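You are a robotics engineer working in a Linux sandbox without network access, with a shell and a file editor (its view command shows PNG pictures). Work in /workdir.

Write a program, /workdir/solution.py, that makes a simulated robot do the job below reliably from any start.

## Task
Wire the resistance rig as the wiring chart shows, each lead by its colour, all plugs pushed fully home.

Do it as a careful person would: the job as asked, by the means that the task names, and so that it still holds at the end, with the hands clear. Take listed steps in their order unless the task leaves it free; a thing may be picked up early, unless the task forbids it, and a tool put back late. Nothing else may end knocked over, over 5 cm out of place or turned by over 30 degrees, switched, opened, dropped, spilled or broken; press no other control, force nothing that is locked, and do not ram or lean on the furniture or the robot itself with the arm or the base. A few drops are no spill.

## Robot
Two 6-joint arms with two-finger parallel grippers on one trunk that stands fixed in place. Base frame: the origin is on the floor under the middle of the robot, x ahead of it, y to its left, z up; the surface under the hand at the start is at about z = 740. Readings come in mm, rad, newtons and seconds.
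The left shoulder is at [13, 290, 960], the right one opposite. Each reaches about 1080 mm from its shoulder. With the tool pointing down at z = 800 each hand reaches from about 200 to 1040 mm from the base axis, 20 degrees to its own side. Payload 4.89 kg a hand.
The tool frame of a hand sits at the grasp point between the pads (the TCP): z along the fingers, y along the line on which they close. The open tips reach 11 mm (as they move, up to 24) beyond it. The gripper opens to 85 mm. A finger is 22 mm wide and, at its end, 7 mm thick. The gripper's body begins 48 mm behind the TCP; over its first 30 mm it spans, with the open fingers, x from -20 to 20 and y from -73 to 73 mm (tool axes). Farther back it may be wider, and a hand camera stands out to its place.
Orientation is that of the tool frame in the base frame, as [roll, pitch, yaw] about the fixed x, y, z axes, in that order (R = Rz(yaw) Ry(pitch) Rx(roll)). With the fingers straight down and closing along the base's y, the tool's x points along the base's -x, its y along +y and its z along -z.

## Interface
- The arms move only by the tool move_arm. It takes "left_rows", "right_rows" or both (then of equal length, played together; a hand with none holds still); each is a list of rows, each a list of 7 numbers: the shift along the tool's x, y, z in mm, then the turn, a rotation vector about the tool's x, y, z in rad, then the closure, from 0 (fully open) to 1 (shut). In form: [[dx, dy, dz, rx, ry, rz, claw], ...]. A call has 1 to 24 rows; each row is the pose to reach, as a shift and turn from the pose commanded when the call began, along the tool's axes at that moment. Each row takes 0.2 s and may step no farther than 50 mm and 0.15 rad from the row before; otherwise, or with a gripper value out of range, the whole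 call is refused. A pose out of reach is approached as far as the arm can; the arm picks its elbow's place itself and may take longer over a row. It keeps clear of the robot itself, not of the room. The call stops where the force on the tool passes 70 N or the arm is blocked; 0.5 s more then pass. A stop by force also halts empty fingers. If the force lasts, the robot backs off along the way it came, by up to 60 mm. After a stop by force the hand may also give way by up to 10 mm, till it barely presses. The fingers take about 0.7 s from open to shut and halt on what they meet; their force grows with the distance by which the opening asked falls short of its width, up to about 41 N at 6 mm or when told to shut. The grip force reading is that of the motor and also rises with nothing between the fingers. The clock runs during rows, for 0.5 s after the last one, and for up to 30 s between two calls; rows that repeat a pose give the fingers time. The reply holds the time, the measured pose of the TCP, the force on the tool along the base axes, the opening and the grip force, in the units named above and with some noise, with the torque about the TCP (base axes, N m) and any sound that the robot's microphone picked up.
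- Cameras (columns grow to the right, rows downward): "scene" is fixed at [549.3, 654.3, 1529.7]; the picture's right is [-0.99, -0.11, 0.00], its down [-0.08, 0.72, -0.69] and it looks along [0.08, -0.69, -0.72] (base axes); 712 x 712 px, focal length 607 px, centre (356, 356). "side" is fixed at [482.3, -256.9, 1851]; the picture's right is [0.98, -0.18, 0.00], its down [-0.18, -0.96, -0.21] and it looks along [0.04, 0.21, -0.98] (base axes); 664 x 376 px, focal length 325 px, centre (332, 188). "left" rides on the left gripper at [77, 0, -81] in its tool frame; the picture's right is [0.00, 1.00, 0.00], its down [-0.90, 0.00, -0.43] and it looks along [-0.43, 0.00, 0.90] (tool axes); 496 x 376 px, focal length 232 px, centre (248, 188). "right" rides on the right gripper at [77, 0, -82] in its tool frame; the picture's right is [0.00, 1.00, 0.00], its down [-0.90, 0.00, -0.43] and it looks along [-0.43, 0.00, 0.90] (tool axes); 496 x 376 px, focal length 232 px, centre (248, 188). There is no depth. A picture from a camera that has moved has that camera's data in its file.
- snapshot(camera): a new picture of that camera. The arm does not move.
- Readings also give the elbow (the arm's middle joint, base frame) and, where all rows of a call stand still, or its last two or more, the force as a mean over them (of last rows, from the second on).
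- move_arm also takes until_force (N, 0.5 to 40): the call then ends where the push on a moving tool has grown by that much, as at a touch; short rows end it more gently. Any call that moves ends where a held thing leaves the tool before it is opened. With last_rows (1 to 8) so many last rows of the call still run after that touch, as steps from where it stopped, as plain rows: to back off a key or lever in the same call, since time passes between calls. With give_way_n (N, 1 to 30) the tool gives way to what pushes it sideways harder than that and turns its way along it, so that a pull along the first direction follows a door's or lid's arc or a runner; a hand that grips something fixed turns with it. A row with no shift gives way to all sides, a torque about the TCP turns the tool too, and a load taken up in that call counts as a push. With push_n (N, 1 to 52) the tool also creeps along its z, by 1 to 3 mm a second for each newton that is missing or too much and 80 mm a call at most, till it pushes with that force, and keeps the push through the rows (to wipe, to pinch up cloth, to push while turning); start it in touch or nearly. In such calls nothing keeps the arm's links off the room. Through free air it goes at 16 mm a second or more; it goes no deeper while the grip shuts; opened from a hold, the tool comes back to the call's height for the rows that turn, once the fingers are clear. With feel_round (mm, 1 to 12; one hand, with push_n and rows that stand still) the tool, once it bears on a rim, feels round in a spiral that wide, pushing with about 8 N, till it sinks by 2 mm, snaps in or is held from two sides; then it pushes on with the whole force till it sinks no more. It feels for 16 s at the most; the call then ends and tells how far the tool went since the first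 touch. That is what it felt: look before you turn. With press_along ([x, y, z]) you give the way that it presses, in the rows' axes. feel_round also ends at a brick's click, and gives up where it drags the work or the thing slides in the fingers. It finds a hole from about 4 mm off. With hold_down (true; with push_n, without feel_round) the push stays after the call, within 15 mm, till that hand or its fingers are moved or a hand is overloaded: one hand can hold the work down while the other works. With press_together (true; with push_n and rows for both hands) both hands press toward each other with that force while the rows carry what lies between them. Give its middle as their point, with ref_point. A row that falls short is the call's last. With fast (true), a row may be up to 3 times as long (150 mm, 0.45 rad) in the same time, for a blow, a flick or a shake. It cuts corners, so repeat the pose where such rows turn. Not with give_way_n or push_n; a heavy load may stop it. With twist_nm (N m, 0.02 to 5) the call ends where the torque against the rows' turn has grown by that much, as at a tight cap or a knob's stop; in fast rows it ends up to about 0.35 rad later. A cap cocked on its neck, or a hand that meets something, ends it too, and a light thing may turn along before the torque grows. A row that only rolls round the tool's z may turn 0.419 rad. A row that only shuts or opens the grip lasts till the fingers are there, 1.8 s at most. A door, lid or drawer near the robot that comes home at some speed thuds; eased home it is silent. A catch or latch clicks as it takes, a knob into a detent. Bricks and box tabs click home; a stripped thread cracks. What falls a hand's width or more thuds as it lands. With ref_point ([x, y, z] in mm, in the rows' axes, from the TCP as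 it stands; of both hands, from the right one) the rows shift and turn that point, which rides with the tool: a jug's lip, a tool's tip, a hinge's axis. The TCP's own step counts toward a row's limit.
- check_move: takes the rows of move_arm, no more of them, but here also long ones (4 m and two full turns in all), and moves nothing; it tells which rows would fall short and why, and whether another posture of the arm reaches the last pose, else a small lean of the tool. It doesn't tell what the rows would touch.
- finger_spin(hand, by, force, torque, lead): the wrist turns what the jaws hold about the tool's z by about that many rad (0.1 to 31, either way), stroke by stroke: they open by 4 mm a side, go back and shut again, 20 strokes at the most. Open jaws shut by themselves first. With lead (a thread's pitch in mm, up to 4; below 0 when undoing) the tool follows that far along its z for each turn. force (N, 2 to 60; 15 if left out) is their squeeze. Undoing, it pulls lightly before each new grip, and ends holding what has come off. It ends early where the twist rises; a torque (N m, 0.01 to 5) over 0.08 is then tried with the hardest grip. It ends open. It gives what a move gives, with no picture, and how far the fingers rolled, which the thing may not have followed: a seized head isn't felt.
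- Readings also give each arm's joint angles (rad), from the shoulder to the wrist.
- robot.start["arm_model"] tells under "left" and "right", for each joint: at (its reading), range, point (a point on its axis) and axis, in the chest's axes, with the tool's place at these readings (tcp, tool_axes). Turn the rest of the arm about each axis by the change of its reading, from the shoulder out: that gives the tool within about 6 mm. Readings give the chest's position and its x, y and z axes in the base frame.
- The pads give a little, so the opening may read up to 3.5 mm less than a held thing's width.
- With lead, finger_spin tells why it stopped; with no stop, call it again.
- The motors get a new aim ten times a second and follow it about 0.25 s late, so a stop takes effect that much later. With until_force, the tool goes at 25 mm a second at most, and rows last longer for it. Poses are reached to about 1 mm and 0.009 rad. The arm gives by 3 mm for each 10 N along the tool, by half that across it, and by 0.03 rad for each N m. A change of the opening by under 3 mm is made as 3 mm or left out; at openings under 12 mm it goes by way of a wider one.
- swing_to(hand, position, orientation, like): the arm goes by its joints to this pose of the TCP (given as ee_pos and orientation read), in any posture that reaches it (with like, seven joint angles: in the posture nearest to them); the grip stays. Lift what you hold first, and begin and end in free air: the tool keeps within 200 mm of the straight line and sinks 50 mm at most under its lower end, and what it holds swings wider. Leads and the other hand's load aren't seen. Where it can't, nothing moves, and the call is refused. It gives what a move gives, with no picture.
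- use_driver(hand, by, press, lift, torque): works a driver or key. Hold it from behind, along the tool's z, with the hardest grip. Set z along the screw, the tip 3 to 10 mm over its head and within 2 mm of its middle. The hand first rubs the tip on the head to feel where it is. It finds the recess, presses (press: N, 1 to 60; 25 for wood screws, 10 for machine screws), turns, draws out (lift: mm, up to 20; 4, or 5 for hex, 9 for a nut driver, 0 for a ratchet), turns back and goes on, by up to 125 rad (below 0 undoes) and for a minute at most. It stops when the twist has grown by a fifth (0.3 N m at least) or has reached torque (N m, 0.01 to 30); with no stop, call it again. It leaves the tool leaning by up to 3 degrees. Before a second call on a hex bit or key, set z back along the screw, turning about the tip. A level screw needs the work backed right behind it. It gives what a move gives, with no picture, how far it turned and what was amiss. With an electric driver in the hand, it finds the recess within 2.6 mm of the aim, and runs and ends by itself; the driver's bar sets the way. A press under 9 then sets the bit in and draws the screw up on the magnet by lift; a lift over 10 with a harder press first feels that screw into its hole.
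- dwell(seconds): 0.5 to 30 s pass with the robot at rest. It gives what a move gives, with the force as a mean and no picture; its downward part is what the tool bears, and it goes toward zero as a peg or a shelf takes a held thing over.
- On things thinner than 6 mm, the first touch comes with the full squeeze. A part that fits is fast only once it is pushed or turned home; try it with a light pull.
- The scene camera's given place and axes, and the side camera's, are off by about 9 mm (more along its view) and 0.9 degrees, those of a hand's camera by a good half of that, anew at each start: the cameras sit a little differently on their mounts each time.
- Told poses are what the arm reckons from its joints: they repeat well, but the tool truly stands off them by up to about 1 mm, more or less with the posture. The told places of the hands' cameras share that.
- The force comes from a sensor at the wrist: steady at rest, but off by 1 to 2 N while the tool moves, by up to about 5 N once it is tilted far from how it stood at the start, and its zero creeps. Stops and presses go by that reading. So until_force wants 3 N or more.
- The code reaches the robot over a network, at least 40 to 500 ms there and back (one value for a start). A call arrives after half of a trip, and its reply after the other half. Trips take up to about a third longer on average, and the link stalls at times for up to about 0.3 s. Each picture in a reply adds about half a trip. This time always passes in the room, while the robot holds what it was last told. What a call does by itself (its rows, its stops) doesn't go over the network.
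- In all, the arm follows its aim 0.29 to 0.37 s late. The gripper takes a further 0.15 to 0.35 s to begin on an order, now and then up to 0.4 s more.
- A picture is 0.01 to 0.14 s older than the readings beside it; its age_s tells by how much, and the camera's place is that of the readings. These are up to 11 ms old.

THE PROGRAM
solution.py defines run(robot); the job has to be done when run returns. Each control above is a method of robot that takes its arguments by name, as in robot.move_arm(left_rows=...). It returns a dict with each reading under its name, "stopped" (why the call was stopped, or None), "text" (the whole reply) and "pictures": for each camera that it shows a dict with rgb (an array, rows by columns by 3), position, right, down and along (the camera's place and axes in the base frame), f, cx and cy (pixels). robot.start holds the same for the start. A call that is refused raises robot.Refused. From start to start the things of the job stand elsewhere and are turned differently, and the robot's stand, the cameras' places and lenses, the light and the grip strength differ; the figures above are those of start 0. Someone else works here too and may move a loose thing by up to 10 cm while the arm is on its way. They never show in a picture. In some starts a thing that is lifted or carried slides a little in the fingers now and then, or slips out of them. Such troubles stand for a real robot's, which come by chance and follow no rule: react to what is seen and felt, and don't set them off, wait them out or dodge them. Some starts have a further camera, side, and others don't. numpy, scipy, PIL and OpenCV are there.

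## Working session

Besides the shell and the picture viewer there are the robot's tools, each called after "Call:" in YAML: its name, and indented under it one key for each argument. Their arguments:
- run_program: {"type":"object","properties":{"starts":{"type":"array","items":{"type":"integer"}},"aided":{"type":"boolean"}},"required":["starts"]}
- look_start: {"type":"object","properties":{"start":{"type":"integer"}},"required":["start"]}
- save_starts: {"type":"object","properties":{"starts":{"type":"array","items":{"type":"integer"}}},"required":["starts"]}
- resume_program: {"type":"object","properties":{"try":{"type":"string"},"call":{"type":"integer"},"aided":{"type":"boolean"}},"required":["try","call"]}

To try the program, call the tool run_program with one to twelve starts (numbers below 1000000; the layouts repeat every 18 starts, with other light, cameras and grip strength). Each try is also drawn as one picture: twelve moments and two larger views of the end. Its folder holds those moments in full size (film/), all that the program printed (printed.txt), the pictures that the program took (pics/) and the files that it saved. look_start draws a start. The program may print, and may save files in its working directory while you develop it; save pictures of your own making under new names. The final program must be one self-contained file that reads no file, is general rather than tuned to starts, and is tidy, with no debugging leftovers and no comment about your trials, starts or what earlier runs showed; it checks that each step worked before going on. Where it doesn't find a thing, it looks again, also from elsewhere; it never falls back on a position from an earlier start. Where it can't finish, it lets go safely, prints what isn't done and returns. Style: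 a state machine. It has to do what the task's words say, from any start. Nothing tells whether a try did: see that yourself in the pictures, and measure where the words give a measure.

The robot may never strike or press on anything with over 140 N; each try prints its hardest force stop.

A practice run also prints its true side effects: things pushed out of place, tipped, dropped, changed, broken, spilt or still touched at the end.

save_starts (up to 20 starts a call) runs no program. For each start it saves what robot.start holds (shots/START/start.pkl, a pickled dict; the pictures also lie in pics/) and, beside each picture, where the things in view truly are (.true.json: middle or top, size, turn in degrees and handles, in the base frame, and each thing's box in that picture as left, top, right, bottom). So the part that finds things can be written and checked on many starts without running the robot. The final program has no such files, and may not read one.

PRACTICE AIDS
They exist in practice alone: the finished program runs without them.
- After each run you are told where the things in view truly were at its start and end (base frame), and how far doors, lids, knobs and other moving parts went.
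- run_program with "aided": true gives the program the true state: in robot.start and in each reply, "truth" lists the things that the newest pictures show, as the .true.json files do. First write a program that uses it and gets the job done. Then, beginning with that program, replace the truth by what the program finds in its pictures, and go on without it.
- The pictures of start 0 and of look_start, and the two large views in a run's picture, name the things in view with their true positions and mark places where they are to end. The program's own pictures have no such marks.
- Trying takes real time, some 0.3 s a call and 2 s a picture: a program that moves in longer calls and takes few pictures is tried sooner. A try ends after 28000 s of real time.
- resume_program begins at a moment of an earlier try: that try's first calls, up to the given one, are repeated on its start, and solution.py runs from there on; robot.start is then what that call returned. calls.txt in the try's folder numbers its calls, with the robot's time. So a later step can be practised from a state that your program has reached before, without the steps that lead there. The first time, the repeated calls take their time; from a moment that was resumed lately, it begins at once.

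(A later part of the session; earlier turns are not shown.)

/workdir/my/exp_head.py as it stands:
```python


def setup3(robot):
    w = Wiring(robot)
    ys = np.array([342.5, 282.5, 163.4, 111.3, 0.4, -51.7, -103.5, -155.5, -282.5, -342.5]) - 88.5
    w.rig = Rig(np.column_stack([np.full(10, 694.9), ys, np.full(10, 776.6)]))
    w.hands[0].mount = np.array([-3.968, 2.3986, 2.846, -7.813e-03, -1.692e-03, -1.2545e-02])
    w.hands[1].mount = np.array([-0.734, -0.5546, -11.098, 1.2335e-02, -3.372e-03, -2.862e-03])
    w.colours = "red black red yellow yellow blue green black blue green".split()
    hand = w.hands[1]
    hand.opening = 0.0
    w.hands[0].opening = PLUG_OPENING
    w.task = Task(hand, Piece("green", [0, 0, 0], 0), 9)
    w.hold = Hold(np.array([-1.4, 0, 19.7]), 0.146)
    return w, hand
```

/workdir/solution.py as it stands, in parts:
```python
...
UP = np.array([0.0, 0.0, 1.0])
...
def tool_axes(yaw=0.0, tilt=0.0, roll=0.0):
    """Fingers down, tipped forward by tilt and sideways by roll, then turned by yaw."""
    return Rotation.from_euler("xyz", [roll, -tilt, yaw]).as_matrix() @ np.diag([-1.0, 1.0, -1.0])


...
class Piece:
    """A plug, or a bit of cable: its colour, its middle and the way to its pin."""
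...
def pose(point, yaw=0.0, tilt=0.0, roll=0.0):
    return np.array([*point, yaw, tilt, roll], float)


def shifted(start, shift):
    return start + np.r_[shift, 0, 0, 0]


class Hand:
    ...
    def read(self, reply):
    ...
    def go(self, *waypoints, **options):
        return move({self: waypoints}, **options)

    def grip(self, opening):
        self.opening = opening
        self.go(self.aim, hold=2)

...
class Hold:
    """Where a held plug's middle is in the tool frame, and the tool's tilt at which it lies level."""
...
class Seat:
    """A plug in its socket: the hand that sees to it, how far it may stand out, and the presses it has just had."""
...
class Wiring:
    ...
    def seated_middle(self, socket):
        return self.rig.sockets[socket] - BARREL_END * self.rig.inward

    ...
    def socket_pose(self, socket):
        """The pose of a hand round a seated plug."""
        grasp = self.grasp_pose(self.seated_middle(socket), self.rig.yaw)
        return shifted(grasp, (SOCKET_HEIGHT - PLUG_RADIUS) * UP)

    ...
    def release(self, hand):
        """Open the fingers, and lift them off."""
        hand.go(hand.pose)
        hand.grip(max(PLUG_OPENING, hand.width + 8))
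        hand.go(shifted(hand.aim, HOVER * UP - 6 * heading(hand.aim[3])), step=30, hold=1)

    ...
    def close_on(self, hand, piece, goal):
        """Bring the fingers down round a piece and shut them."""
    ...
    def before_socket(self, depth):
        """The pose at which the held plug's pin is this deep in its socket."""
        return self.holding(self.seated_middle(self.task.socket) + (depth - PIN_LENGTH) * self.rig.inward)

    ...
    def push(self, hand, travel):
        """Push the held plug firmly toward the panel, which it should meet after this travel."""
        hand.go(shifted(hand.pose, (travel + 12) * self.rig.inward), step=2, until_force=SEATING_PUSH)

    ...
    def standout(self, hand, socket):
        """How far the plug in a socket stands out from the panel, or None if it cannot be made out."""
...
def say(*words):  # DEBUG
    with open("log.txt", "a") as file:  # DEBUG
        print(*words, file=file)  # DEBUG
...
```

Call:
run_program:
  starts: [2,4,5,6,7,9,10,12,13,14,16,17]

```text
start 2: the program ran to its end; ended at 1643 s after 563 calls; force stops 0; side effects: none; picture: runs/012_start2/film.png
truly, at the start (base frame, mm): red patch lead middle [587.0, -122.0, 743.0]; red banana plug middle [717.0, -73.0, 746.0], turned -88.0 degrees; red banana plug middle [719.0, -163.0, 746.0], turned -88.0 degrees; yellow patch lead middle [597.0, 528.0, 743.0]; yellow banana plug middle [734.0, 506.0, 746.0], turned -118.0 degrees; yellow banana plug middle [691.0, 426.0, 746.0], turned -118.0 degrees; black patch lead middle [563.0, 162.0, 742.0]; black banana plug middle [745.0, 187.0, 746.0], turned -117.0 degrees; black banana plug middle [649.0, 0.0, 746.0], turned -117.0 degrees; blue patch lead middle [540.0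, -248.0, 743.0]; blue banana plug middle [677.0, -224.0, 746.0], turned -99.0 degrees; blue banana plug middle [663.0, -313.0, 746.0], turned -99.0 degrees; green patch lead middle [490.0, 261.0, 742.0]; green banana plug middle [629.0, 256.0, 746.0], turned -110.0 degrees; green banana plug middle [598.0, 173.0, 747.0], turned -111.0 degrees
truly, at the end (base frame, mm): red patch lead middle [659.0, 362.0, 755.0]; red banana plug middle [784.0, 455.0, 776.0], turned -90.0 degrees; red banana plug middle [784.0, 276.0, 776.0], turned -90.0 degrees; yellow patch lead middle [690.0, 170.0, 782.0]; yellow banana plug middle [783.0, 224.0, 776.0], turned -90.0 degrees; yellow banana plug middle [784.0, 113.0, 776.0], turned 90.0 degrees; black patch lead middle [598.0, 209.0, 759.0]; black banana plug middle [783.0, 395.0, 776.0], turned -90.0 degrees; black banana plug middle [583.0, 34.0, 749.0], turned 84.0 degrees; blue patch lead middle [709.0, -57.0, 768.0]; blue banana plug middle [784.0, 61.0, 776.0], turned 92.0 degrees; blue banana plug middle [784.0, -170.0, 776.0], turned -90.0 degrees; green patch lead middle [665.0, -109.0, 756.0]; green banana plug middle [784.0, 9.0, 776.0], turned -90.0 degrees; green banana plug middle [784.0, -230.0, 776.0], turned -90.0 degrees
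lay_out: stopped in row 3 (left hand): the held thing left the tool; the commanded pose is now the measured one
The red plug does not go home; it is taken out to be grasped anew.
carry: stopped in row 14 (left hand): the force on the tool changed by as much as was asked; the commanded pose now lies on the row's line, as far along as the tool got
approach: the black lead is not where it was seen
carry: stopped in row 6 (left hand): the force on the tool changed by as much as was asked; the commanded pose now lies on the row's line, as far along as the tool got
grasp: the fingers do not hold the black lead as they should
grasp: the fingers do not hold the black lead as they should
The black plug does not go home; it is taken out to be grasped anew.
The black plug does not go home; it is taken out to be grasped anew.
The black plug does not go home; it is taken out to be grasped anew.
The black plug does not go home; it is taken out to be grasped anew.
The black plug does not go home; it is taken out to be grasped anew.
The black plug does not go home; it is taken out to be grasped anew.
The black plug does not go home; it is taken out to be grasped anew.
The black plug does not go home; it is taken out to be grasped anew.
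The black plug does not go home; it is taken out to be grasped anew.
The black plug does not go home; it is taken out to be grasped anew.
The black plug does not go home; it is taken out to be grasped anew.
Not done: no plug is known to be home in these sockets, counted from the left: 8 (black)

start 4: the program ran to its end; ended at 714 s after 303 calls; force stops 0; side effects: none; picture: runs/012_start4/film.png
truly, at the start (base frame, mm): red patch lead middle [425.0, -127.0, 743.0]; red banana plug middle [548.0, -62.0, 746.0], turned -81.0 degrees; red banana plug middle [562.0, -152.0, 746.0], turned -81.0 degrees; yellow patch lead middle [426.0, 214.0, 743.0]; yellow banana plug middle [526.0, 300.0, 746.0], turned -73.0 degrees; yellow banana plug middle [576.0, 205.0, 746.0], turned -79.0 degrees; black patch lead middle [461.0, -59.0, 743.0]; black banana plug middle [571.0, 78.0, 746.0], turned -69.0 degrees; black banana plug middle [646.0, -118.0, 746.0], turned -69.0 degrees; blue patch lead middle [477.0, -344.0, 743.0]; blue banana plug middle [609.0, -303.0, 746.0], turned -91.0 degrees; blue banana plug middle [607.0, -393.0, 746.0], turned -91.0 degrees; green patch lead middle [486.0, 210.0, 744.0]; green banana plug middle [622.0, 247.0, 746.0], turned -88.0 degrees; green banana plug middle [612.0, 158.0, 746.0], turned -92.0 degrees
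truly, at the end (base frame, mm): red patch lead middle [560.0, 264.0, 754.0]; red banana plug middle [684.0, 355.0, 776.0], turned -90.0 degrees; red banana plug middle [684.0, 176.0, 776.0], turned -90.0 degrees; yellow patch lead middle [577.0, 37.0, 763.0]; yellow banana plug middle [684.0, 124.0, 776.0], turned -90.0 degrees; yellow banana plug middle [684.0, 13.0, 776.0], turned 90.0 degrees; black patch lead middle [573.0, 79.0, 761.0]; black banana plug middle [684.0, 295.0, 776.0], turned -90.0 degrees; black banana plug middle [684.0, -143.0, 776.0], turned -90.0 degrees; blue patch lead middle [564.0, -154.0, 757.0]; blue banana plug middle [684.0, -39.0, 776.0], turned -90.0 degrees; blue banana plug middle [684.0, -270.0, 776.0], turned -90.0 degrees; green patch lead middle [568.0, -214.0, 766.0]; green banana plug middle [684.0, -330.0, 776.0], turned 91.0 degrees; green banana plug middle [684.0, -91.0, 776.0], turned -90.0 degrees
The green plug does not go home; it is taken out to be grasped anew.
The green plug does not go home; it is taken out to be grasped anew.
The green plug does not go home; it is taken out to be grasped anew.
The rig is wired as the chart shows, and all plugs are home.

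start 5: the program ran to its end; ended at 686 s after 295 calls; force stops 0; side effects: none; picture: runs/012_start5/film.png
truly, at the start (base frame, mm): red patch lead middle [539.0, -237.0, 744.0]; red banana plug middle [671.0, -198.0, 746.0], turned -91.0 degrees; red banana plug middle [669.0, -287.0, 746.0], turned -93.0 degrees; yellow patch lead middle [585.0, 224.0, 743.0]; yellow banana plug middle [677.0, 328.0, 746.0], turned -61.0 degrees; yellow banana plug middle [721.0, 249.0, 746.0], turned -61.0 degrees; black patch lead middle [557.0, -76.0, 742.0]; black banana plug middle [698.0, 22.0, 746.0], turned -91.0 degrees; black banana plug middle [719.0, -155.0, 746.0], turned -83.0 degrees; blue patch lead middle [589.0, -310.0, 743.0]; blue banana plug middle [712.0, -249.0, 746.0], turned -83.0 degrees; blue banana plug middle [727.0, -338.0, 746.0], turned -83.0 degrees; green patch lead middle [600.0, 96.0, 743.0]; green banana plug middle [711.0, 182.0, 746.0], turned -69.0 degrees; green banana plug middle [736.0, 99.0, 746.0], turned -72.0 degrees
truly, at the end (base frame, mm): red patch lead middle [661.0, 214.0, 758.0]; red banana plug middle [784.0, 305.0, 776.0], turned -90.0 degrees; red banana plug middle [784.0, 126.0, 776.0], turned -89.0 degrees; yellow patch lead middle [656.0, 17.0, 754.0]; yellow banana plug middle [784.0, 74.0, 776.0], turned -90.0 degrees; yellow banana plug middle [784.0, -37.0, 776.0], turned -90.0 degrees; black patch lead middle [679.0, 26.0, 760.0]; black banana plug middle [784.0, 245.0, 776.0], turned -90.0 degrees; black banana plug middle [784.0, -193.0, 776.0], turned -90.0 degrees; blue patch lead middle [665.0, -208.0, 755.0]; blue banana plug middle [784.0, -89.0, 776.0], turned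 -90.0 degrees; blue banana plug middle [784.0, -320.0, 776.0], turned -90.0 degrees; green patch lead middle [667.0, -258.0, 758.0]; green banana plug middle [784.0, -141.0, 776.0], turned -90.0 degrees; green banana plug middle [784.0, -380.0, 776.0], turned -90.0 degrees
carry: stopped in row 3 (right hand): the held thing left the tool; the commanded pose is now the measured one
The rig is wired as the chart shows, and all plugs are home.

start 6: the program ran to its end; ended at 1749 s after 654 calls; force stops 0; side effects: none; picture: runs/012_start6/film.png
truly, at the start (base frame, mm): red patch lead middle [459.0, -173.0, 743.0]; red banana plug middle [580.0, -105.0, 746.0], turned -80.0 degrees; red banana plug middle [597.0, -194.0, 746.0], turned -80.0 degrees; yellow patch lead middle [440.0, 324.0, 743.0]; yellow banana plug middle [536.0, 424.0, 746.0], turned -63.0 degrees; yellow banana plug middle [578.0, 344.0, 746.0], turned -63.0 degrees; black patch lead middle [421.0, 53.0, 742.0]; black banana plug middle [574.0, 157.0, 746.0], turned -88.0 degrees; black banana plug middle [570.0, -53.0, 746.0], turned -90.0 degrees; blue patch lead middle [500.0, -310.0, 743.0]; blue banana plug middle [638.0, -291.0, 746.0], turned -101.0 degrees; blue banana plug middle [621.0, -379.0, 746.0], turned -101.0 degrees; green patch lead middle [424.0, 114.0, 744.0]; green banana plug middle [515.0, 212.0, 746.0], turned -70.0 degrees; green banana plug middle [576.0, 109.0, 746.0], turned -73.0 degrees
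truly, at the end (base frame, mm): red patch lead middle [559.0, 315.0, 755.0]; red banana plug middle [684.0, 405.0, 776.0], turned -90.0 degrees; red banana plug middle [684.0, 226.0, 776.0], turned -90.0 degrees; yellow patch lead middle [589.0, 116.0, 771.0]; yellow banana plug middle [684.0, 174.0, 776.0], turned -90.0 degrees; yellow banana plug middle [684.0, 63.0, 776.0], turned -88.0 degrees; black patch lead middle [573.0, 120.0, 758.0]; black banana plug middle [684.0, 345.0, 776.0], turned -90.0 degrees; black banana plug middle [684.0, -93.0, 776.0], turned -91.0 degrees; blue patch lead middle [564.0, -107.0, 756.0]; blue banana plug middle [684.0, 11.0, 776.0], turned -90.0 degrees; blue banana plug middle [684.0, -220.0, 776.0], turned -90.0 degrees; green patch lead middle [566.0, -163.0, 760.0]; green banana plug middle [684.0, -280.0, 776.0], turned 90.0 degrees; green banana plug middle [684.0, -41.0, 776.0], turned 90.0 degrees
carry: stopped in row 11 (left hand): the force on the tool changed by as much as was asked; the commanded pose now lies on the row's line, as far along as the tool got
carry: stopped in row 8 (left hand): the force on the tool changed by as much as was asked; the commanded pose now lies on the row's line, as far along as the tool got
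approach: there is no room for the fingers at the yellow lead
The yellow plug does not go home; it is taken out to be grasped anew.
The green plug does not go home; it is taken out to be grasped anew.
The green plug does not go home; it is taken out to be grasped anew.
Not done: no plug is known to be home in these sockets, counted from the left: 10 (green)

start 7: the program ran to its end; ended at 627 s after 248 calls; force stops 0; side effects: none; picture: runs/012_start7/film.png
truly, at the start (base frame, mm): red patch lead middle [558.0, -153.0, 743.0]; red banana plug middle [697.0, -144.0, 746.0], turned -105.0 degrees; red banana plug middle [673.0, -231.0, 746.0], turned -105.0 degrees; yellow patch lead middle [557.0, 427.0, 743.0]; yellow banana plug middle [693.0, 401.0, 746.0], turned -120.0 degrees; yellow banana plug middle [648.0, 323.0, 746.0], turned -120.0 degrees; black patch lead middle [479.0, -27.0, 744.0]; black banana plug middle [600.0, 112.0, 746.0], turned -75.0 degrees; black banana plug middle [650.0, -91.0, 747.0], turned -77.0 degrees; blue patch lead middle [511.0, -336.0, 743.0]; blue banana plug middle [645.0, -301.0, 746.0], turned -94.0 degrees; blue banana plug middle [639.0, -390.0, 746.0], turned -94.0 degrees; green patch lead middle [557.0, 178.0, 742.0]; green banana plug middle [689.0, 204.0, 746.0], turned -93.0 degrees; green banana plug middle [684.0, 114.0, 746.0], turned -93.0 degrees
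truly, at the end (base frame, mm): red patch lead middle [609.0, 267.0, 754.0]; red banana plug middle [734.0, 355.0, 776.0], turned -90.0 degrees; red banana plug middle [734.0, 176.0, 776.0], turned -90.0 degrees; yellow patch lead middle [635.0, 35.0, 770.0]; yellow banana plug middle [734.0, 124.0, 776.0], turned -90.0 degrees; yellow banana plug middle [734.0, 13.0, 776.0], turned 90.0 degrees; black patch lead middle [624.0, 73.0, 755.0]; black banana plug middle [734.0, 295.0, 776.0], turned -90.0 degrees; black banana plug middle [734.0, -143.0, 776.0], turned -90.0 degrees; blue patch lead middle [640.0, -119.0, 759.0]; blue banana plug middle [734.0, -39.0, 776.0], turned 90.0 degrees; blue banana plug middle [734.0, -270.0, 776.0], turned -90.0 degrees; green patch lead middle [616.0, -205.0, 755.0]; green banana plug middle [734.0, -91.0, 776.0], turned -90.0 degrees; green banana plug middle [734.0, -330.0, 776.0], turned -90.0 degrees
The rig is wired as the chart shows, and all plugs are home.

start 9: the program ran to its end; ended at 696 s after 263 calls; force stops 0; side effects: none; picture: runs/012_start9/film.png
truly, at the start (base frame, mm): red patch lead middle [476.0, 15.0, 744.0]; red banana plug middle [613.0, -7.0, 746.0], turned -116.0 degrees; red banana plug middle [570.0, -85.0, 746.0], turned -119.0 degrees; yellow patch lead middle [499.0, 279.0, 743.0]; yellow banana plug middle [630.0, 327.0, 746.0], turned -89.0 degrees; yellow banana plug middle [631.0, 236.0, 746.0], turned -89.0 degrees; black patch lead middle [505.0, -27.0, 742.0]; black banana plug middle [671.0, 51.0, 746.0], turned -100.0 degrees; black banana plug middle [635.0, -156.0, 746.0], turned -100.0 degrees; blue patch lead middle [580.0, -400.0,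 743.0]; blue banana plug middle [664.0, -289.0, 746.0], turned -56.0 degrees; blue banana plug middle [714.0, -364.0, 746.0], turned -56.0 degrees; green patch lead middle [489.0, 205.0, 743.0]; green banana plug middle [603.0, 285.0, 746.0], turned -74.0 degrees; green banana plug middle [628.0, 199.0, 746.0], turned -74.0 degrees
truly, at the end (base frame, mm): red patch lead middle [610.0, 320.0, 757.0]; red banana plug middle [734.0, 405.0, 776.0], turned -90.0 degrees; red banana plug middle [734.0, 226.0, 776.0], turned -90.0 degrees; yellow patch lead middle [630.0, 85.0, 770.0]; yellow banana plug middle [734.0, 174.0, 776.0], turned -90.0 degrees; yellow banana plug middle [734.0, 63.0, 776.0], turned 90.0 degrees; black patch lead middle [623.0, 120.0, 758.0]; black banana plug middle [734.0, 345.0, 776.0], turned -90.0 degrees; black banana plug middle [734.0, -93.0, 776.0], turned -90.0 degrees; blue patch lead middle [614.0, -104.0, 755.0]; blue banana plug middle [734.0, 11.0, 776.0], turned -90.0 degrees; blue banana plug middle [734.0, -220.0, 776.0], turned -90.0 degrees; green patch lead middle [615.0, -164.0, 757.0]; green banana plug middle [734.0, -41.0, 776.0], turned -90.0 degrees; green banana plug middle [734.0, -280.0, 776.0], turned -90.0 degrees
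The rig is wired as the chart shows, and all plugs are home.

start 10: the program ran to its end; ended at 2241 s after 659 calls; force stops 0; side effects: none; picture: runs/012_start10/film.png
truly, at the start (base frame, mm): red patch lead middle [544.0, -118.0, 743.0]; red banana plug middle [660.0, -43.0, 746.0], turned -82.0 degrees; red banana plug middle [682.0, -132.0, 746.0], turned -77.0 degrees; yellow patch lead middle [413.0, 306.0, 740.0]; yellow banana plug middle [533.0, 374.0, 746.0], turned -79.0 degrees; yellow banana plug middle [550.0, 287.0, 746.0], turned -79.0 degrees; black patch lead middle [497.0, 42.0, 743.0]; black banana plug middle [669.0, 114.0, 746.0], turned -102.0 degrees; black banana plug middle [616.0, -100.0, 746.0], turned -103.0 degrees; blue patch lead middle [539.0, -306.0, 743.0]; blue banana plug middle [640.0, -211.0, 746.0], turned -66.0 degrees; blue banana plug middle [677.0, -293.0, 746.0], turned -66.0 degrees; green patch lead middle [512.0, 256.0, 743.0]; green banana plug middle [650.0, 253.0, 746.0], turned -111.0 degrees; green banana plug middle [617.0, 169.0, 746.0], turned -111.0 degrees
truly, at the end (base frame, mm): red patch lead middle [609.0, 368.0, 756.0]; red banana plug middle [734.0, 455.0, 776.0], turned -90.0 degrees; red banana plug middle [734.0, 276.0, 776.0], turned -90.0 degrees; yellow patch lead middle [605.0, 165.0, 756.0]; yellow banana plug middle [734.0, 224.0, 776.0], turned -90.0 degrees; yellow banana plug middle [734.0, 113.0, 776.0], turned -90.0 degrees; black patch lead middle [375.0, 77.0, 711.0]; black banana plug middle [513.0, 187.0, 747.0], turned -69.0 degrees; black banana plug middle [504.0, 48.0, 748.0], turned -77.0 degrees; blue patch lead middle [614.0,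 -59.0, 756.0]; blue banana plug middle [734.0, 61.0, 776.0], turned -90.0 degrees; blue banana plug middle [734.0, -170.0, 776.0], turned -90.0 degrees; green patch lead middle [616.0, -114.0, 757.0]; green banana plug middle [734.0, 9.0, 776.0], turned -90.0 degrees; green banana plug middle [734.0, -230.0, 776.0], turned -90.0 degrees
The green plug does not go home; it is taken out to be grasped anew.
The red plug does not go home; it is taken out to be grasped anew.
approach: the black lead is not where it was seen
grasp: the fingers do not hold the black lead as they should
approach: the black lead is not where it was seen
The black plug does not go home; it is taken out to be grasped anew.
The black plug does not go home; it is taken out to be grasped anew.
The black plug does not go home; it is taken out to be grasped anew.
The black plug does not go home; it is taken out to be grasped anew.
The black plug does not go home; it is taken out to be grasped anew.
The black plug does not go home; it is taken out to be grasped anew.
The black plug does not go home; it is taken out to be grasped anew.
The black plug does not go home; it is taken out to be grasped anew.
The black plug does not go home; it is taken out to be grasped anew.
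The black plug does not go home; it is taken out to be grasped anew.
The black plug does not go home; it is taken out to be grasped anew.
The black plug does not go home; it is taken out to be grasped anew.
The black plug does not go home; it is taken out to be grasped anew.
The black plug does not go home; it is taken out to be grasped anew.
The black plug does not go home; it is taken out to be grasped anew.
The black plug does not go home; it is taken out to be grasped anew.
The black plug does not go home; it is taken out to be grasped anew.
Not done: no plug is known to be home in these sockets, counted from the left: 2 (black), 8 (black)

start 12: the program ran to its end; ended at 583 s after 250 calls; force stops 0; side effects: none; picture: runs/012_start12/film.png
truly, at the start (base frame, mm): red patch lead middle [537.0, -293.0, 744.0]; red banana plug middle [675.0, -269.0, 746.0], turned -98.0 degrees; red banana plug middle [659.0, -358.0, 746.0], turned -98.0 degrees; yellow patch lead middle [446.0, 193.0, 742.0]; yellow banana plug middle [560.0, 273.0, 746.0], turned -74.0 degrees; yellow banana plug middle [585.0, 186.0, 746.0], turned -74.0 degrees; black patch lead middle [500.0, -137.0, 743.0]; black banana plug middle [644.0, -11.0, 746.0], turned -83.0 degrees; black banana plug middle [652.0, -213.0, 746.0], turned -79.0 degrees; blue patch lead middle [451.0, -376.0, 742.0]; blue banana plug middle [578.0, -318.0, 746.0], turned -87.0 degrees; blue banana plug middle [586.0, -409.0, 746.0], turned -86.0 degrees; green patch lead middle [417.0, -25.0, 741.0]; green banana plug middle [542.0, 42.0, 746.0], turned -83.0 degrees; green banana plug middle [552.0, -60.0, 746.0], turned -81.0 degrees
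truly, at the end (base frame, mm): red patch lead middle [609.0, 165.0, 755.0]; red banana plug middle [734.0, 255.0, 776.0], turned -90.0 degrees; red banana plug middle [734.0, 76.0, 776.0], turned -90.0 degrees; yellow patch lead middle [605.0, -32.0, 754.0]; yellow banana plug middle [734.0, 24.0, 776.0], turned -90.0 degrees; yellow banana plug middle [734.0, -87.0, 776.0], turned -90.0 degrees; black patch lead middle [624.0, -20.0, 760.0]; black banana plug middle [734.0, 195.0, 776.0], turned -90.0 degrees; black banana plug middle [734.0, -243.0, 776.0], turned -90.0 degrees; blue patch lead middle [614.0, -255.0, 755.0]; blue banana plug middle [734.0, -139.0, 776.0], turned -90.0 degrees; blue banana plug middle [734.0, -370.0, 776.0], turned -90.0 degrees; green patch lead middle [615.0, -312.0, 757.0]; green banana plug middle [734.0, -191.0, 776.0], turned -90.0 degrees; green banana plug middle [734.0, -430.0, 776.0], turned -90.0 degrees
The rig is wired as the chart shows, and all plugs are home.

start 13: the program ran to its end; ended at 731 s after 276 calls; force stops 0; side effects: none; picture: runs/012_start13/film.png
truly, at the start (base frame, mm): red patch lead middle [591.0, -140.0, 743.0]; red banana plug middle [727.0, -164.0, 746.0], turned -119.0 degrees; red banana plug middle [684.0, -243.0, 746.0], turned -119.0 degrees; yellow patch lead middle [654.0, 375.0, 743.0]; yellow banana plug middle [776.0, 441.0, 746.0], turned -81.0 degrees; yellow banana plug middle [791.0, 352.0, 746.0], turned -81.0 degrees; black patch lead middle [598.0, 136.0, 742.0]; black banana plug middle [770.0, 199.0, 746.0], turned -105.0 degrees; black banana plug middle [717.0, -4.0, 746.0], turned -105.0 degrees; blue patch lead middle [646.0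, -355.0, 743.0]; blue banana plug middle [758.0, -272.0, 746.0], turned -72.0 degrees; blue banana plug middle [785.0, -358.0, 746.0], turned -72.0 degrees; green patch lead middle [593.0, 214.0, 743.0]; green banana plug middle [729.0, 241.0, 746.0], turned -97.0 degrees; green banana plug middle [717.0, 152.0, 746.0], turned -98.0 degrees
truly, at the end (base frame, mm): red patch lead middle [709.0, 269.0, 755.0]; red banana plug middle [834.0, 355.0, 776.0], turned -90.0 degrees; red banana plug middle [834.0, 176.0, 776.0], turned -90.0 degrees; yellow patch lead middle [706.0, 72.0, 754.0]; yellow banana plug middle [834.0, 124.0, 776.0], turned -90.0 degrees; yellow banana plug middle [834.0, 13.0, 776.0], turned -90.0 degrees; black patch lead middle [727.0, 78.0, 759.0]; black banana plug middle [834.0, 295.0, 776.0], turned -90.0 degrees; black banana plug middle [834.0, -143.0, 776.0], turned -90.0 degrees; blue patch lead middle [715.0, -161.0, 756.0]; blue banana plug middle [834.0, -39.0, 776.0], turned -90.0 degrees; blue banana plug middle [834.0, -270.0, 776.0], turned -90.0 degrees; green patch lead middle [715.0, -209.0, 757.0]; green banana plug middle [834.0, -91.0, 776.0], turned -90.0 degrees; green banana plug middle [834.0, -330.0, 776.0], turned -90.0 degrees
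The rig is wired as the chart shows, and all plugs are home.

start 14: the program ran to its end; ended at 1488 s after 546 calls; force stops 0; side effects: none; picture: runs/012_start14/film.png
truly, at the start (base frame, mm): red patch lead middle [496.0, -266.0, 743.0]; red banana plug middle [620.0, -204.0, 746.0], turned -82.0 degrees; red banana plug middle [632.0, -293.0, 746.0], turned -82.0 degrees; yellow patch lead middle [560.0, 307.0, 743.0]; yellow banana plug middle [695.0, 338.0, 746.0], turned -96.0 degrees; yellow banana plug middle [686.0, 249.0, 746.0], turned -96.0 degrees; black patch lead middle [478.0, -59.0, 743.0]; black banana plug middle [606.0, 81.0, 747.0], turned -77.0 degrees; black banana plug middle [644.0, -141.0, 746.0], turned -81.0 degrees; blue patch lead middle [483.0, -429.0, 743.0]; blue banana plug middle [599.0, -352.0, 746.0], turned -75.0 degrees; blue banana plug middle [622.0, -440.0, 746.0], turned -75.0 degrees; green patch lead middle [527.0, 109.0, 743.0]; green banana plug middle [665.0, 111.0, 746.0], turned -107.0 degrees; green banana plug middle [638.0, 25.0, 746.0], turned -108.0 degrees
truly, at the end (base frame, mm): red patch lead middle [609.0, 218.0, 756.0]; red banana plug middle [734.0, 305.0, 776.0], turned -90.0 degrees; red banana plug middle [734.0, 126.0, 776.0], turned -90.0 degrees; yellow patch lead middle [623.0, -4.0, 763.0]; yellow banana plug middle [734.0, 74.0, 776.0], turned -90.0 degrees; yellow banana plug middle [734.0, -37.0, 776.0], turned 90.0 degrees; black patch lead middle [626.0, 29.0, 763.0]; black banana plug middle [734.0, 245.0, 776.0], turned -90.0 degrees; black banana plug middle [734.0, -193.0, 776.0], turned -90.0 degrees; blue patch lead middle [614.0, -207.0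, 756.0]; blue banana plug middle [734.0, -89.0, 776.0], turned -90.0 degrees; blue banana plug middle [734.0, -320.0, 776.0], turned -90.0 degrees; green patch lead middle [619.0, -264.0, 762.0]; green banana plug middle [734.0, -380.0, 776.0], turned 90.0 degrees; green banana plug middle [734.0, -141.0, 776.0], turned 91.0 degrees
The red plug does not go home; it is taken out to be grasped anew.
The red plug does not go home; it is taken out to be grasped anew.
The blue plug does not go home; it is taken out to be grasped anew.
grasp: the fingers came down on something
The green plug does not go home; it is taken out to be grasped anew.
The green plug does not go home; it is taken out to be grasped anew.
The green plug does not go home; it is taken out to be grasped anew.
The green plug does not go home; it is taken out to be grasped anew.
The green plug does not go home; it is taken out to be grasped anew.
The green plug does not go home; it is taken out to be grasped anew.
The green plug does not go home; it is taken out to be grasped anew.
The green plug does not go home; it is taken out to be grasped anew.
The green plug does not go home; it is taken out to be grasped anew.
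The green plug does not go home; it is taken out to be grasped anew.
The rig is wired as the chart shows, and all plugs are home.

start 16: the program ran to its end; ended at 818 s after 338 calls; force stops 0; side effects: none; picture: runs/012_start16/film.png
truly, at the start (base frame, mm): red patch lead middle [563.0, -107.0, 742.0]; red banana plug middle [697.0, -49.0, 746.0], turned -76.0 degrees; red banana plug middle [689.0, -127.0, 746.0], turned -80.0 degrees; yellow patch lead middle [561.0, 399.0, 742.0]; yellow banana plug middle [700.0, 404.0, 746.0], turned -107.0 degrees; yellow banana plug middle [673.0, 318.0, 746.0], turned -107.0 degrees; black patch lead middle [591.0, 178.0, 745.0]; black banana plug middle [775.0, 210.0, 746.0], turned -117.0 degrees; black banana plug middle [680.0, 23.0, 746.0], turned -117.0 degrees; blue patch lead middle [610.0, -218.0, 743.0]; blue banana plug middle [745.0, -184.0, 746.0], turned -89.0 degrees; blue banana plug middle [737.0, -273.0, 746.0], turned -95.0 degrees; green patch lead middle [536.0, 224.0, 742.0]; green banana plug middle [670.0, 263.0, 746.0], turned -92.0 degrees; green banana plug middle [666.0, 173.0, 746.0], turned -92.0 degrees
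truly, at the end (base frame, mm): red patch lead middle [710.0, 367.0, 754.0]; red banana plug middle [834.0, 455.0, 776.0], turned -90.0 degrees; red banana plug middle [834.0, 276.0, 776.0], turned -90.0 degrees; yellow patch lead middle [719.0, 170.0, 765.0]; yellow banana plug middle [834.0, 224.0, 776.0], turned -90.0 degrees; yellow banana plug middle [834.0, 113.0, 776.0], turned 90.0 degrees; black patch lead middle [733.0, 186.0, 754.0]; black banana plug middle [834.0, 395.0, 776.0], turned -90.0 degrees; black banana plug middle [834.0, -43.0, 776.0], turned -91.0 degrees; blue patch lead middle [812.0, -14.0, 778.0]; blue banana plug middle [834.0, 61.0, 776.0], turned -90.0 degrees; blue banana plug middle [832.0, -170.0, 776.0], turned -91.0 degrees; green patch lead middle [715.0, -109.0, 756.0]; green banana plug middle [834.0, 9.0, 776.0], turned -90.0 degrees; green banana plug middle [834.0, -230.0, 776.0], turned -90.0 degrees
carry: stopped in row 3 (right hand): the force on the tool changed by as much as was asked; the commanded pose now lies on the row's line, as far along as the tool got
carry: stopped in row 2 (right hand): the force on the tool changed by as much as was asked; the commanded pose now lies on the row's line, as far along as the tool got
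approach: there is no room for the fingers at the blue lead
carry: stopped in row 3 (right hand): the force on the tool changed by as much as was asked; the commanded pose now lies on the row's line, as far along as the tool got
carry: stopped in row 3 (right hand): the force on the tool changed by as much as was asked; the commanded pose now lies on the row's line, as far along as the tool got
The rig is wired as the chart shows, and all plugs are home.

start 17: the program ran to its end; ended at 1077 s after 436 calls; force stops 0; side effects: none; picture: runs/012_start17/film.png
truly, at the start (base frame, mm): red patch lead middle [503.0, -193.0, 743.0]; red banana plug middle [641.0, -203.0, 746.0], turned -113.0 degrees; red banana plug middle [606.0, -286.0, 746.0], turned -113.0 degrees; yellow patch lead middle [452.0, 323.0, 743.0]; yellow banana plug middle [591.0, 327.0, 746.0], turned -107.0 degrees; yellow banana plug middle [564.0, 241.0, 746.0], turned -107.0 degrees; black patch lead middle [467.0, -1.0, 743.0]; black banana plug middle [582.0, 141.0, 746.0], turned -75.0 degrees; black banana plug middle [643.0, -59.0, 746.0], turned -74.0 degrees; blue patch lead middle [501.0, -450.0, 743.0]; blue banana plug middle [607.0, -360.0, 746.0], turned -68.0 degrees; blue banana plug middle [640.0, -444.0, 746.0], turned -68.0 degrees; green patch lead middle [481.0, 48.0, 744.0]; green banana plug middle [606.0, 78.0, 746.0], turned -97.0 degrees; green banana plug middle [616.0, -16.0, 746.0], turned -101.0 degrees
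truly, at the end (base frame, mm): red patch lead middle [567.0, 236.0, 759.0]; red banana plug middle [684.0, 305.0, 776.0], turned -90.0 degrees; red banana plug middle [684.0, 126.0, 776.0], turned -90.0 degrees; yellow patch lead middle [582.0, -14.0, 769.0]; yellow banana plug middle [684.0, 74.0, 776.0], turned -90.0 degrees; yellow banana plug middle [684.0, -37.0, 776.0], turned 90.0 degrees; black patch lead middle [582.0, 20.0, 769.0]; black banana plug middle [684.0, 245.0, 776.0], turned 90.0 degrees; black banana plug middle [684.0, -193.0, 776.0], turned -90.0 degrees; blue patch lead middle [614.0, -194.0, 759.0]; blue banana plug middle [684.0, -89.0, 776.0], turned -90.0 degrees; blue banana plug middle [684.0, -320.0, 776.0], turned -90.0 degrees; green patch lead middle [570.0, -263.0, 754.0]; green banana plug middle [684.0, -141.0, 776.0], turned -90.0 degrees; green banana plug middle [684.0, -380.0, 776.0], turned -90.0 degrees
approach: there is no room for the fingers at the green lead
The green plug does not go home; it is taken out to be grasped anew.
approach: there is no room for the fingers at the green lead
The green plug does not go home; it is taken out to be grasped anew.
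approach: there is no room for the fingers at the green lead
carry: stopped in row 1 (right hand): the force on the tool changed by as much as was asked; the commanded pose now lies on the row's line, as far along as the tool got
approach: there is no room for the fingers at the green lead
The black plug does not go home; it is taken out to be grasped anew.
grasp: the fingers do not hold the red lead as they should
The red plug does not go home; it is taken out to be grasped anew.
The rig is wired as the chart shows, and all plugs are home.
```

```bash
cd /workdir; cat > my/stat.py <<'EOF'
import sys,glob,re,numpy as np
def vec(s):return np.array(s.split(),float)
for d in sorted(glob.glob(f'/workdir/runs/{sys.argv[1]}_start*'),key=lambda d:int(d.split('start')[1])):
    if len(sys.argv)>2 and d.split('start')[1] not in sys.argv[2:]:continue
    o=[];r=0
    for l in open(d+'/log.txt'):
        if l.startswith('  loose'):r+=1
        if l.startswith('== grasp'):t=eval(l[9:]);o.append(f'\n{r} {t[0][0]}{t[1][:3]}{t[2] if t[2] is not None else "-"}')
        if l.startswith('== lay_out'):o.append('L')
        if l.startswith('== put_aside'):o.append('A')
        if l.startswith('== press_again'):o.append('PRESS')
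        if l.startswith('TROUBLE'):o.append('!'+l.split()[1])
        if l.startswith('  held'):
            v=vec(re.search(r'change \[(.*?)\]',l)[1]);m=float(l.split()[-1])
            o.append(f'x{v[0]:+.1f} y{v[1]:+.1f} p{v[3]:+.2f}'+(f' w{v[4]:+.2f}' if abs(v[4])>0.025 else '')+(f' m{m:.2f}' if m>0.05 else ''))
        if 'entry depth' in l:o.append('e'+re.sub(r' +',' ',l[14:].strip().replace(' off ','').replace('[ ','[')))
        if 'pushed' in l:o.append('P'+l.split()[1]+l.split()[2][0])
        if l.startswith('  standout'):
            v=vec(re.search(r'\[(.*?)\]',l)[1]);m=float(l.split()[-3]);o.append(f's{l.split()[1]}:{v[0]:.1f}'+(f'(m{m:.2f})' if m>0.15 else ''))
    print(d[14:],' '.join(o))
EOF
python3 my/stat.py 012 2 10 14 4
```

```text
012_start2 
1 lyel3 L x-0.7 y+0.4 p-0.01 e7.7[-0.1 -0.2] P-0.7T s3:1.4 
2 lyel4 x-0.7 y+0.6 p+0.01 e9.1[0. -0.4] P1.9T s4:0.3 
3 lred0 L !lay_out 
4 lred2 L x-1.1 y-0.3 p-0.01 e8.6[-0.6 -1.9] P1.2T s2:0.7 
5 lred0 x+0.3 y+0.6 p+0.05 e6.1[-0. -0.1] e13.5[-0.4 -1. ] felt P-2.3F A 
6 lred0 x-0.5 y+0.5 p+0.04 e0.4[-0.2 -0. ] e12.3[-0.4 1.1] felt P0.7T s0:1.3 
7 rblu8 L x-0.2 y+0.8 p+0.08 e7.3[-0.6 -0. ] P1.7T s8:0.1 
8 rblu5 x-1.0 y+0.5 p+0.08 e10.2[0.3 -0.4] P3.1T s5:0.8 
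9 lgre6 L x-0.7 y+0.5 p+0.06 e9.6[-0.1 0. ] P1.8T s6:0.6 
10 rgre9 x-0.3 y+0.8 p+0.09 e8.0[-0.5 -0.8] P3.2T s9:0.2 
11 lbla1 L x-1.1 y+0.4 p+0.01 e9.2[-0.2 -0.3] P3.0T s1:1.3 
12 lbla- !carry !approach 
14 lbla- !carry 
15 lbla7 !grasp 
16 lbla7 !grasp 
17 lbla- 
18 lbla7 x-0.9 y+0.8 p+0.12 w-0.04 m0.10 e2.3[0.1 -0.5] e6.5[-0.7 5.5] felt A 
19 rbla7 x-0.8 y+1.2 p+0.15 w-0.05 m0.07 A 
20 rbla7 x-0.5 y+1.0 p+0.15 w-0.05 m0.06 A 
21 rbla7 x-1.4 y+1.4 p+0.15 w-0.05 m0.05 e2.5[0.8 0.1] e8.0[-2.2 8.5] felt P-9.5F A 
22 rbla7 x+0.1 y+1.3 p+0.18 w-0.06 m0.05 e2.7[-0.2 -0.3] e6.5[-0.6 5.9] felt A 
23 rbla7 x-1.0 y+1.4 p+0.16 w-0.04 e2.4[-0.4 -0.2] e6.4[-0.4 3.9] felt A 
24 rbla7 x-1.0 y+1.1 p+0.14 w-0.04 e2.2[0.2 0. ] e6.4[-0.6 4.7] felt A 
25 rbla7 x-1.1 y+1.3 p+0.15 w-0.04 m0.06 e2.3[0.1 -1. ] e6.2[-0.2 4.5] felt A 
26 rbla7 x-1.0 y+1.1 p+0.16 w-0.04 m0.05 e1.7[0.2 -1.2] e5.9[-0.6 4.4] felt A 
27 rbla7 x-0.6 y+1.1 p+0.15 w-0.04 m0.06 e2.3[0.2 -0.7] e7.7[-0.9 7.3] felt P4.8F A 
28 rbla7 x-1.1 y+1.1 p+0.14 w-0.04 m0.07 e2.1[0. -0.6] e6.6[-1.2 3.3] felt P-10.4F A 
29 rbla7 x-0.3 y+1.2 p+0.17 w-0.06 m0.06 e2.2[0.1 -0.6] e6.0[-0.2 5.4] felt A 
30 rbla7 x-0.7 y+1.2 p+0.16 w-0.03 e2.4[0.1 -0.2] e6.2[-0.1 4.2] felt A
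012_start4 
1 rblu8 L x-1.1 y+0.7 p+0.05 e8.6[-0.3 -1.1] P-0.2T s8:0.8 
2 rblu5 x+0.1 y+1.1 p+0.08 e7.4[-0.2 0.2] P0.1T s5:1.0 
3 lyel3 L x+0.3 y+0.9 p+0.05 e9.9[0.1 0. ] P0.5T s3:0.4 
4 lyel4 x+0.3 y+0.6 p+0.04 e8.5[-0.7 -0.7] P0.8T s4:0.1 
5 lred2 L x-0.8 y+0.9 p+0.04 e7.4[0.2 -0.7] P0.5T s2:0.2 
6 lred0 x+0.3 y+0.8 p+0.07 e8.9[0.2 -0.3] P1.0T s0:1.2 
7 rbla7 L x-0.1 y+1.0 p+0.05 e7.2[0.2 -0.1] P0.1T s7:1.0 
8 lbla1 x-0.1 y+0.8 p+0.05 e9.5[0.2 -0.3] P0.3T s1:0.9 
9 lgre6 L x+0.2 y+0.9 p+0.08 e6.7[0. 0.] P-4.6F A 
10 rgre6 L x-0.2 y+0.9 p+0.07 e8.3[-0.2 -0.3] P-0.5T s6:1.2 
11 rgre9 x-1.7 y+1.0 p+0.02 e-0.3[-0.8 -0.3] e12.0[-0.1 -3.5] felt P-1.5F A 
12 rgre9 x-0.6 y+0.9 p+0.09 e8.7[-0. -0.6] P-5.9F A 
13 rgre9 x-0.8 y+0.9 p+0.10 e4.0[0.2 -1. ] e13.1[-0. 0.9] felt P0.7T s9:0.7 s0:0.9 s1:0.9 s2:0.2 s3:0.2 s4:0.3 s5:1.1 s6:1.0 s7:1.5 s8:0.7 s9:1.0
012_start10 
1 rblu8 L x-0.4 y+0.5 p+0.05 e8.0[0.1 0.2] P-0.1T s8:0.8 
2 lblu5 x+0.2 y+0.8 p+0.08 e7.6[0.3 -0.9] P0.3T s5:0.7 
3 lyel3 L x-0.2 y+0.9 p+0.05 e6.6[0.2 -0.3] P-0.6T s3:0.2 
4 lyel4 x-0.9 y+0.8 p+0.04 e6.4[0.2 -0.1] e13.3[-0.5 0.5] felt P0.4T s4:0.4 
5 lgre6 L x-0.5 y+0.9 p+0.10 e7.5[0.7 -0.6] P-4.6F A 
6 rgre9 L x-0.1 y+0.6 p+0.06 e7.5[0.3 -0.2] P-0.3T s9:1.0 
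7 lgre6 x-0.6 y+1.1 p+0.11 e7.7[1. -0.6] P0.8T s6:0.3 
8 lred0 L x-0.2 y+0.8 p+0.08 e6.8[0.1 -1.1] P-4.5F A 
9 lred0 L x-0.8 y+0.8 p+0.07 e8.8[0. -0.4] P-0.8T s0:1.1 
10 lred2 x-1.4 y+0.9 p+0.06 e6.6[0.3 -0.6] P-1.2T s2:0.5 !approach 
12 lbla1 !grasp !approach 
14 rbla7 L x-0.4 y+0.5 p+0.03 e0.1[-0.2 -0.6] e11.8[-0. 0.9] felt P-4.2F A 
15 rbla7 L x-1.1 y+0.7 p+0.11 m0.06 e1.0[0.1 0.2] e6.6[-0.4 2.2] felt P-10.9F A 
16 rbla7 L x-0.7 y+0.4 p+0.09 e1.3[0.1 0.2] e7.0[-0.5 2.2] felt P-10.6F A 
17 rbla7 L x-0.6 y+0.5 p+0.10 e0.8[-0.4 0.3] e8.6[0.1 1.4] felt P-9.1F A 
18 rbla7 L x-0.8 y+0.5 p+0.10 m0.07 e1.3[0.1 0.6] e6.9[0.5 1.9] felt P-10.5F A 
19 rbla7 L x-0.8 y+0.6 p+0.10 e1.0[-0.4 0.1] e8.1[-0.3 1.7] felt P-9.8F A 
20 rbla7 L x-0.9 y+0.7 p+0.10 e0.3[-0.6 -0.9] e6.8[0.1 1.7] felt P-10.1F A 
21 rbla7 L x-1.4 y+0.7 p+0.11 e0.1[-0.1 -1.1] e6.3[0.1 2.3] felt A 
22 rbla7 L x-1.3 y+0.7 p+0.10 e0.1[-0.1 -0.2] e6.7[-0.3 2.2] felt P-11.1F A 
23 rbla7 L x-0.5 y+0.6 p+0.06 e4.8[-0.1 0.8] e13.9[0.1 -0.4] felt P-3.6F A 
24 rbla7 L x-1.1 y+0.5 p+0.08 e1.2[-0.3 0.7] e6.6[0.1 1.5] felt P-10.6F A 
25 rbla7 L x-1.3 y+0.4 p+0.07 e0.5[0.6 -0.7] e6.8[-0.1 1.7] felt P-10.8F A 
26 rbla7 L x-0.0 y+0.5 p+0.08 e2.0[0.2 0.2] e8.8[0.2 1.4] felt P-9.0F A 
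27 rbla7 L x-1.0 y+0.5 p+0.08 e1.8[-0.1 0.8] e8.5[0.6 0.9] felt P-9.3F A 
28 rbla7 L x-0.9 y+0.5 p+0.10 e1.1[-0.3 0.4] e6.9[-0.2 1.8] felt P-10.1F A 
29 rbla7 L x-0.9 y+0.6 p+0.08 e7.1[0.1 1.1] P-6.3F A 
30 rbla7 L x-1.5 y+0.6 p+0.10 e0.5[-0.2 0.1] e6.3[0.1 1.7] felt A
012_start14 
1 lyel3 L x-0.3 y-0.8 p+0.05 e9.7[-0.2 -0.7] P0.4T s3:0.6 
2 lyel4 x-1.1 y-0.9 p+0.05 e6.9[-0.4 -1.3] P-0.8T s4:0.8 
3 lred0 L x+0.1 y-0.8 p+0.05 e8.4[0.1 -0.8] P-4.2F A 
4 lred0 L x+0.4 y-0.7 p+0.08 e7.0[0.2 0.3] P-1.8F A 
5 lred0 L x-0.7 y-0.9 p+0.07 e9.3[0.4 -0.3] P0.5T s0:0.6 
6 lred2 x+0.4 y-1.0 p+0.07 e8.9[-0.4 -0.2] P0.4T s2:0.7 
7 rblu8 L x-0.7 y-0.4 p+0.09 e6.7[-0.2 -0.6] P-4.9F A 
8 rblu8 L x-0.2 y-0.2 p+0.09 e10.0[-0.2 0. ] P-1.3T s8:2.0 PRESS s8:0.9 
9 rblu5 x-0.6 y-0.3 p+0.09 e7.5[-0.1 0. ] P-0.4T s5:0.4 
10 rgre9 !grasp 
11 lbla1 L x+0.5 y-1.0 p+0.04 e7.4[0. 0.3] P-0.1T s1:1.2 
12 rbla7 x-1.2 y-0.1 p+0.04 e1.0[-0.2 -0.5] e12.8[0.1 0.8] felt P1.0T s7:1.0 
13 lgre- L 
14 rgre9 L x-1.9 y-0.0 p+0.07 e2.7[0.2 -2.3] e10.6[0.3 -1.9] felt P-5.8F A 
15 rgre9 L x-0.8 y-0.2 p+0.11 e4.7[-0.2 -1.1] e13.7[0.1 1.7] felt P1.8T s9:1.0 
16 rgre6 x+0.1 y-0.3 p+0.10 e6.7[-0.4 -0.3] P-5.2F A 
17 rgre6 x-0.6 y-0.3 p+0.08 e7.8[-0.2 -1.1] P-6.4F A 
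18 rgre6 x-0.4 y-0.3 p+0.08 e7.3[-0.2 -1.3] P-6.4F A 
19 rgre6 x-0.6 y-0.5 p+0.08 e8.6[-0.6 -1.1] P-6.5F A 
20 rgre6 x+0.1 y-0.3 p+0.08 e4.9[-0.3 -1.6] e11.3[-0.1 -0.3] felt P-4.7F A 
21 rgre6 x-0.8 y-0.2 p+0.05 e-0.5[1. 0.1] e5.9[-0.3 -2.5] felt A 
22 rgre6 x-0.6 y+0.0 p+0.08 e8.2[0.2 -1.4] P-6.1F A 
23 rgre6 x-0.5 y-0.0 p+0.08 e7.0[-0.1 -1.3] P-6.4F A 
24 rgre6 x-1.1 y-0.1 p+0.08 e6.5[-0.2 -1.4] P-6.4F A 
25 rgre6 x-1.1 y-0.2 p+0.06 e-0.4[-0.2 0.4] e13.6[-0.3 0. ] felt P1.1T s6:0.6 s0:0.4 s1:0.9 s2:0.9 s3:0.6 s4:0.7 s5:0.4 s6:0.6 s7:0.7 s8:1.1 s9:0.8
```

```bash
cd /workdir; cat > my/exp1.py <<'EOF'


def ft(w, hand, tag):
    r = w.robot.dwell(seconds=0.6)
    hand.read(r)
    F, T = np.array(r["right_mean force"] if "right_mean force" in r else r["right_contact_force"]), np.array(r["right_ft_torque"])
    lever = (w.rig.sockets[9] - hand.pose[:3]) / 1000
    return F, T - np.cross(lever, F)


def pivot(w, p, angle):
    mouth = w.rig.sockets[9]
    local = tool_axes(*p[3:]).T @ (mouth - p[:3])
    return pose(mouth - tool_axes(p[3], p[4] + angle) @ local, p[3], p[4] + angle)


def run(robot):
    w, hand = setup3(robot)
    inward = w.rig.inward
    along = lambda: (tool_axes(*hand.aim[3:]).T @ inward).tolist()
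    w.hold.offset[1] = -0.8
    w.hold.offset[2] -= 1.2
    w.hold.tilt += 0.08
    level = Hold(w.hold.offset.copy(), w.hold.tilt)
    hand.go(shifted(w.before_socket(-20), 15 * UP), w.before_socket(-5), step=20, hold=1)
    for how, e in (("sweep", 0.12), ("sweep", -0.08), ("give", 0.12), ("give", -0.08), ("sweep", 0.22), ("sweep", 0.0)):
        w.hold = level
        start = pivot(w, w.before_socket(0), -e)
        hand.snapped = False
        hand.go(shifted(start, -5 * inward), step=10, hold=1)
        F0, M0 = ft(w, hand, "free")
        hand.go(shifted(start, 10 * inward), step=2, until_force=7)
        d = lambda: round((hand.pose[:3] + tool_axes(*hand.pose[3:]) @ level.offset - w.seated_middle(9)) @ inward + 18, 1)
        o = [how, e, "entry", d()]
        if d() < 4:
            hand.go(hand.aim, hold=2, push_n=11, feel_round=4, press_along=along())
            o += ["felt", d()]
        hand.go(shifted(hand.pose, 22 * inward), step=2, until_force=20)
        F, M = ft(w, hand, "jam")
        o += ["pushed", d(), hand.snapped, "F", (F - F0).round(1), "M", (M - M0).round(2)]
        if how == "give":
            hand.go(hand.aim, hold=14, push_n=22, give_way_n=2, press_along=along(), ref_point=(tool_axes(*hand.aim[3:]).T @ (w.rig.sockets[9] - hand.aim[:3])).tolist()) if False else hand.go(hand.aim, hold=14, push_n=22, give_way_n=2, press_along=along())
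        else:
            s = np.sign(e) or 1
            base = hand.aim
            hand.go(*[pivot(w, base, s * a) for a in np.arange(0.015, abs(e) + 0.05, 0.015)], push_n=20, press_along=along())
        F, M = ft(w, hand, "after")
        o += ["after", d(), hand.snapped, "tilt", round(hand.pose[4] - level.tilt, 3), "F", (F - F0).round(1), "M", (M - M0).round(2)]
        say("RES", *o)
        w.release(hand)
        w.seated[9] = Seat(hand)
        so = w.standout(hand, 9)
        plug = Piece("green", w.seated_middle(9) - max((so or 0) - 0.7, 0) * inward, w.rig.yaw)
        w.close_on(hand, plug, shifted(w.socket_pose(9), plug.middle - w.seated_middle(9)))
        if so > 2:
            w.push(hand, so)
            hand.go(hand.pose); hand.grip(22); plug = Piece("green", w.seated_middle(9), w.rig.yaw)
            hand.go(w.socket_pose(9), step=3); hand.grip(0)
            say("RES   repush", hand.snapped)
        level = Hold(tool_axes(*hand.pose[3:]).T @ (plug.middle - hand.pose[:3]), hand.pose[4])
        hand.go(shifted(hand.pose, -28 * inward), step=4)
EOF
cat src/*.py my/exp_head.py my/exp1.py > solution.py
```

```text
(no output)
```

Call:
resume_program:
  try: "009_start3"
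  call: 148

```text
start 3: the program crashed; ended at 447 s after 53 calls; force stops 0; side effects: none; picture: runs/013_start3/film.png
truly, at the start (base frame, mm): red patch lead middle [486.0, -194.0, 743.0]; red banana plug middle [616.0, -146.0, 746.0], turned -89.0 degrees; red banana plug middle [618.0, -236.0, 746.0], turned -89.0 degrees; yellow patch lead middle [444.0, 272.0, 743.0]; yellow banana plug middle [582.0, 287.0, 746.0], turned -103.0 degrees; yellow banana plug middle [562.0, 199.0, 746.0], turned -103.0 degrees; black patch lead middle [458.0, -219.0, 742.0]; black banana plug middle [606.0, -110.0, 746.0], turned -89.0 degrees; black banana plug middle [611.0, -320.0, 746.0], turned -89.0 degrees; blue patch lead middle [486.0, -497.0, 743.0]; blue banana plug middle [614.0, -442.0, 746.0], turned -85.0 degrees; blue banana plug middle [621.0, -532.0, 746.0], turned -85.0 degrees; green patch lead middle [461.0, 137.0, 743.0]; green banana plug middle [600.0, 136.0, 746.0], turned -109.0 degrees; green banana plug middle [570.0, 51.0, 746.0], turned -109.0 degrees
truly, at the end (base frame, mm): red patch lead middle [484.0, -198.0, 743.0]; red banana plug middle [616.0, -146.0, 746.0], turned -89.0 degrees; red banana plug middle [615.0, -250.0, 747.0], turned -86.0 degrees; yellow patch lead middle [571.0, -41.0, 757.0]; yellow banana plug middle [684.0, -87.0, 776.0], turned -90.0 degrees; yellow banana plug middle [684.0, 24.0, 776.0], turned -90.0 degrees; black patch lead middle [459.0, -216.0, 742.0]; black banana plug middle [606.0, -110.0, 746.0], turned -89.0 degrees; black banana plug middle [614.0, -318.0, 747.0], turned -96.0 degrees; blue patch lead middle [590.0, -263.0, 760.0]; blue banana plug middle [684.0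, -370.0, 776.0], turned -90.0 degrees; blue banana plug middle [684.0, -139.0, 776.0], turned -90.0 degrees; green patch lead middle [557.0, -318.0, 760.0]; green banana plug middle [656.0, -426.0, 748.0], turned 85.0 degrees; green banana plug middle [684.0, -191.0, 776.0], turned -90.0 degrees
Traceback (most recent call last):
  File "solution.py", line 1285, in run
    if so > 2:
       ^^^^^^
TypeError: '>' not supported between instances of 'NoneType' and 'int'
```

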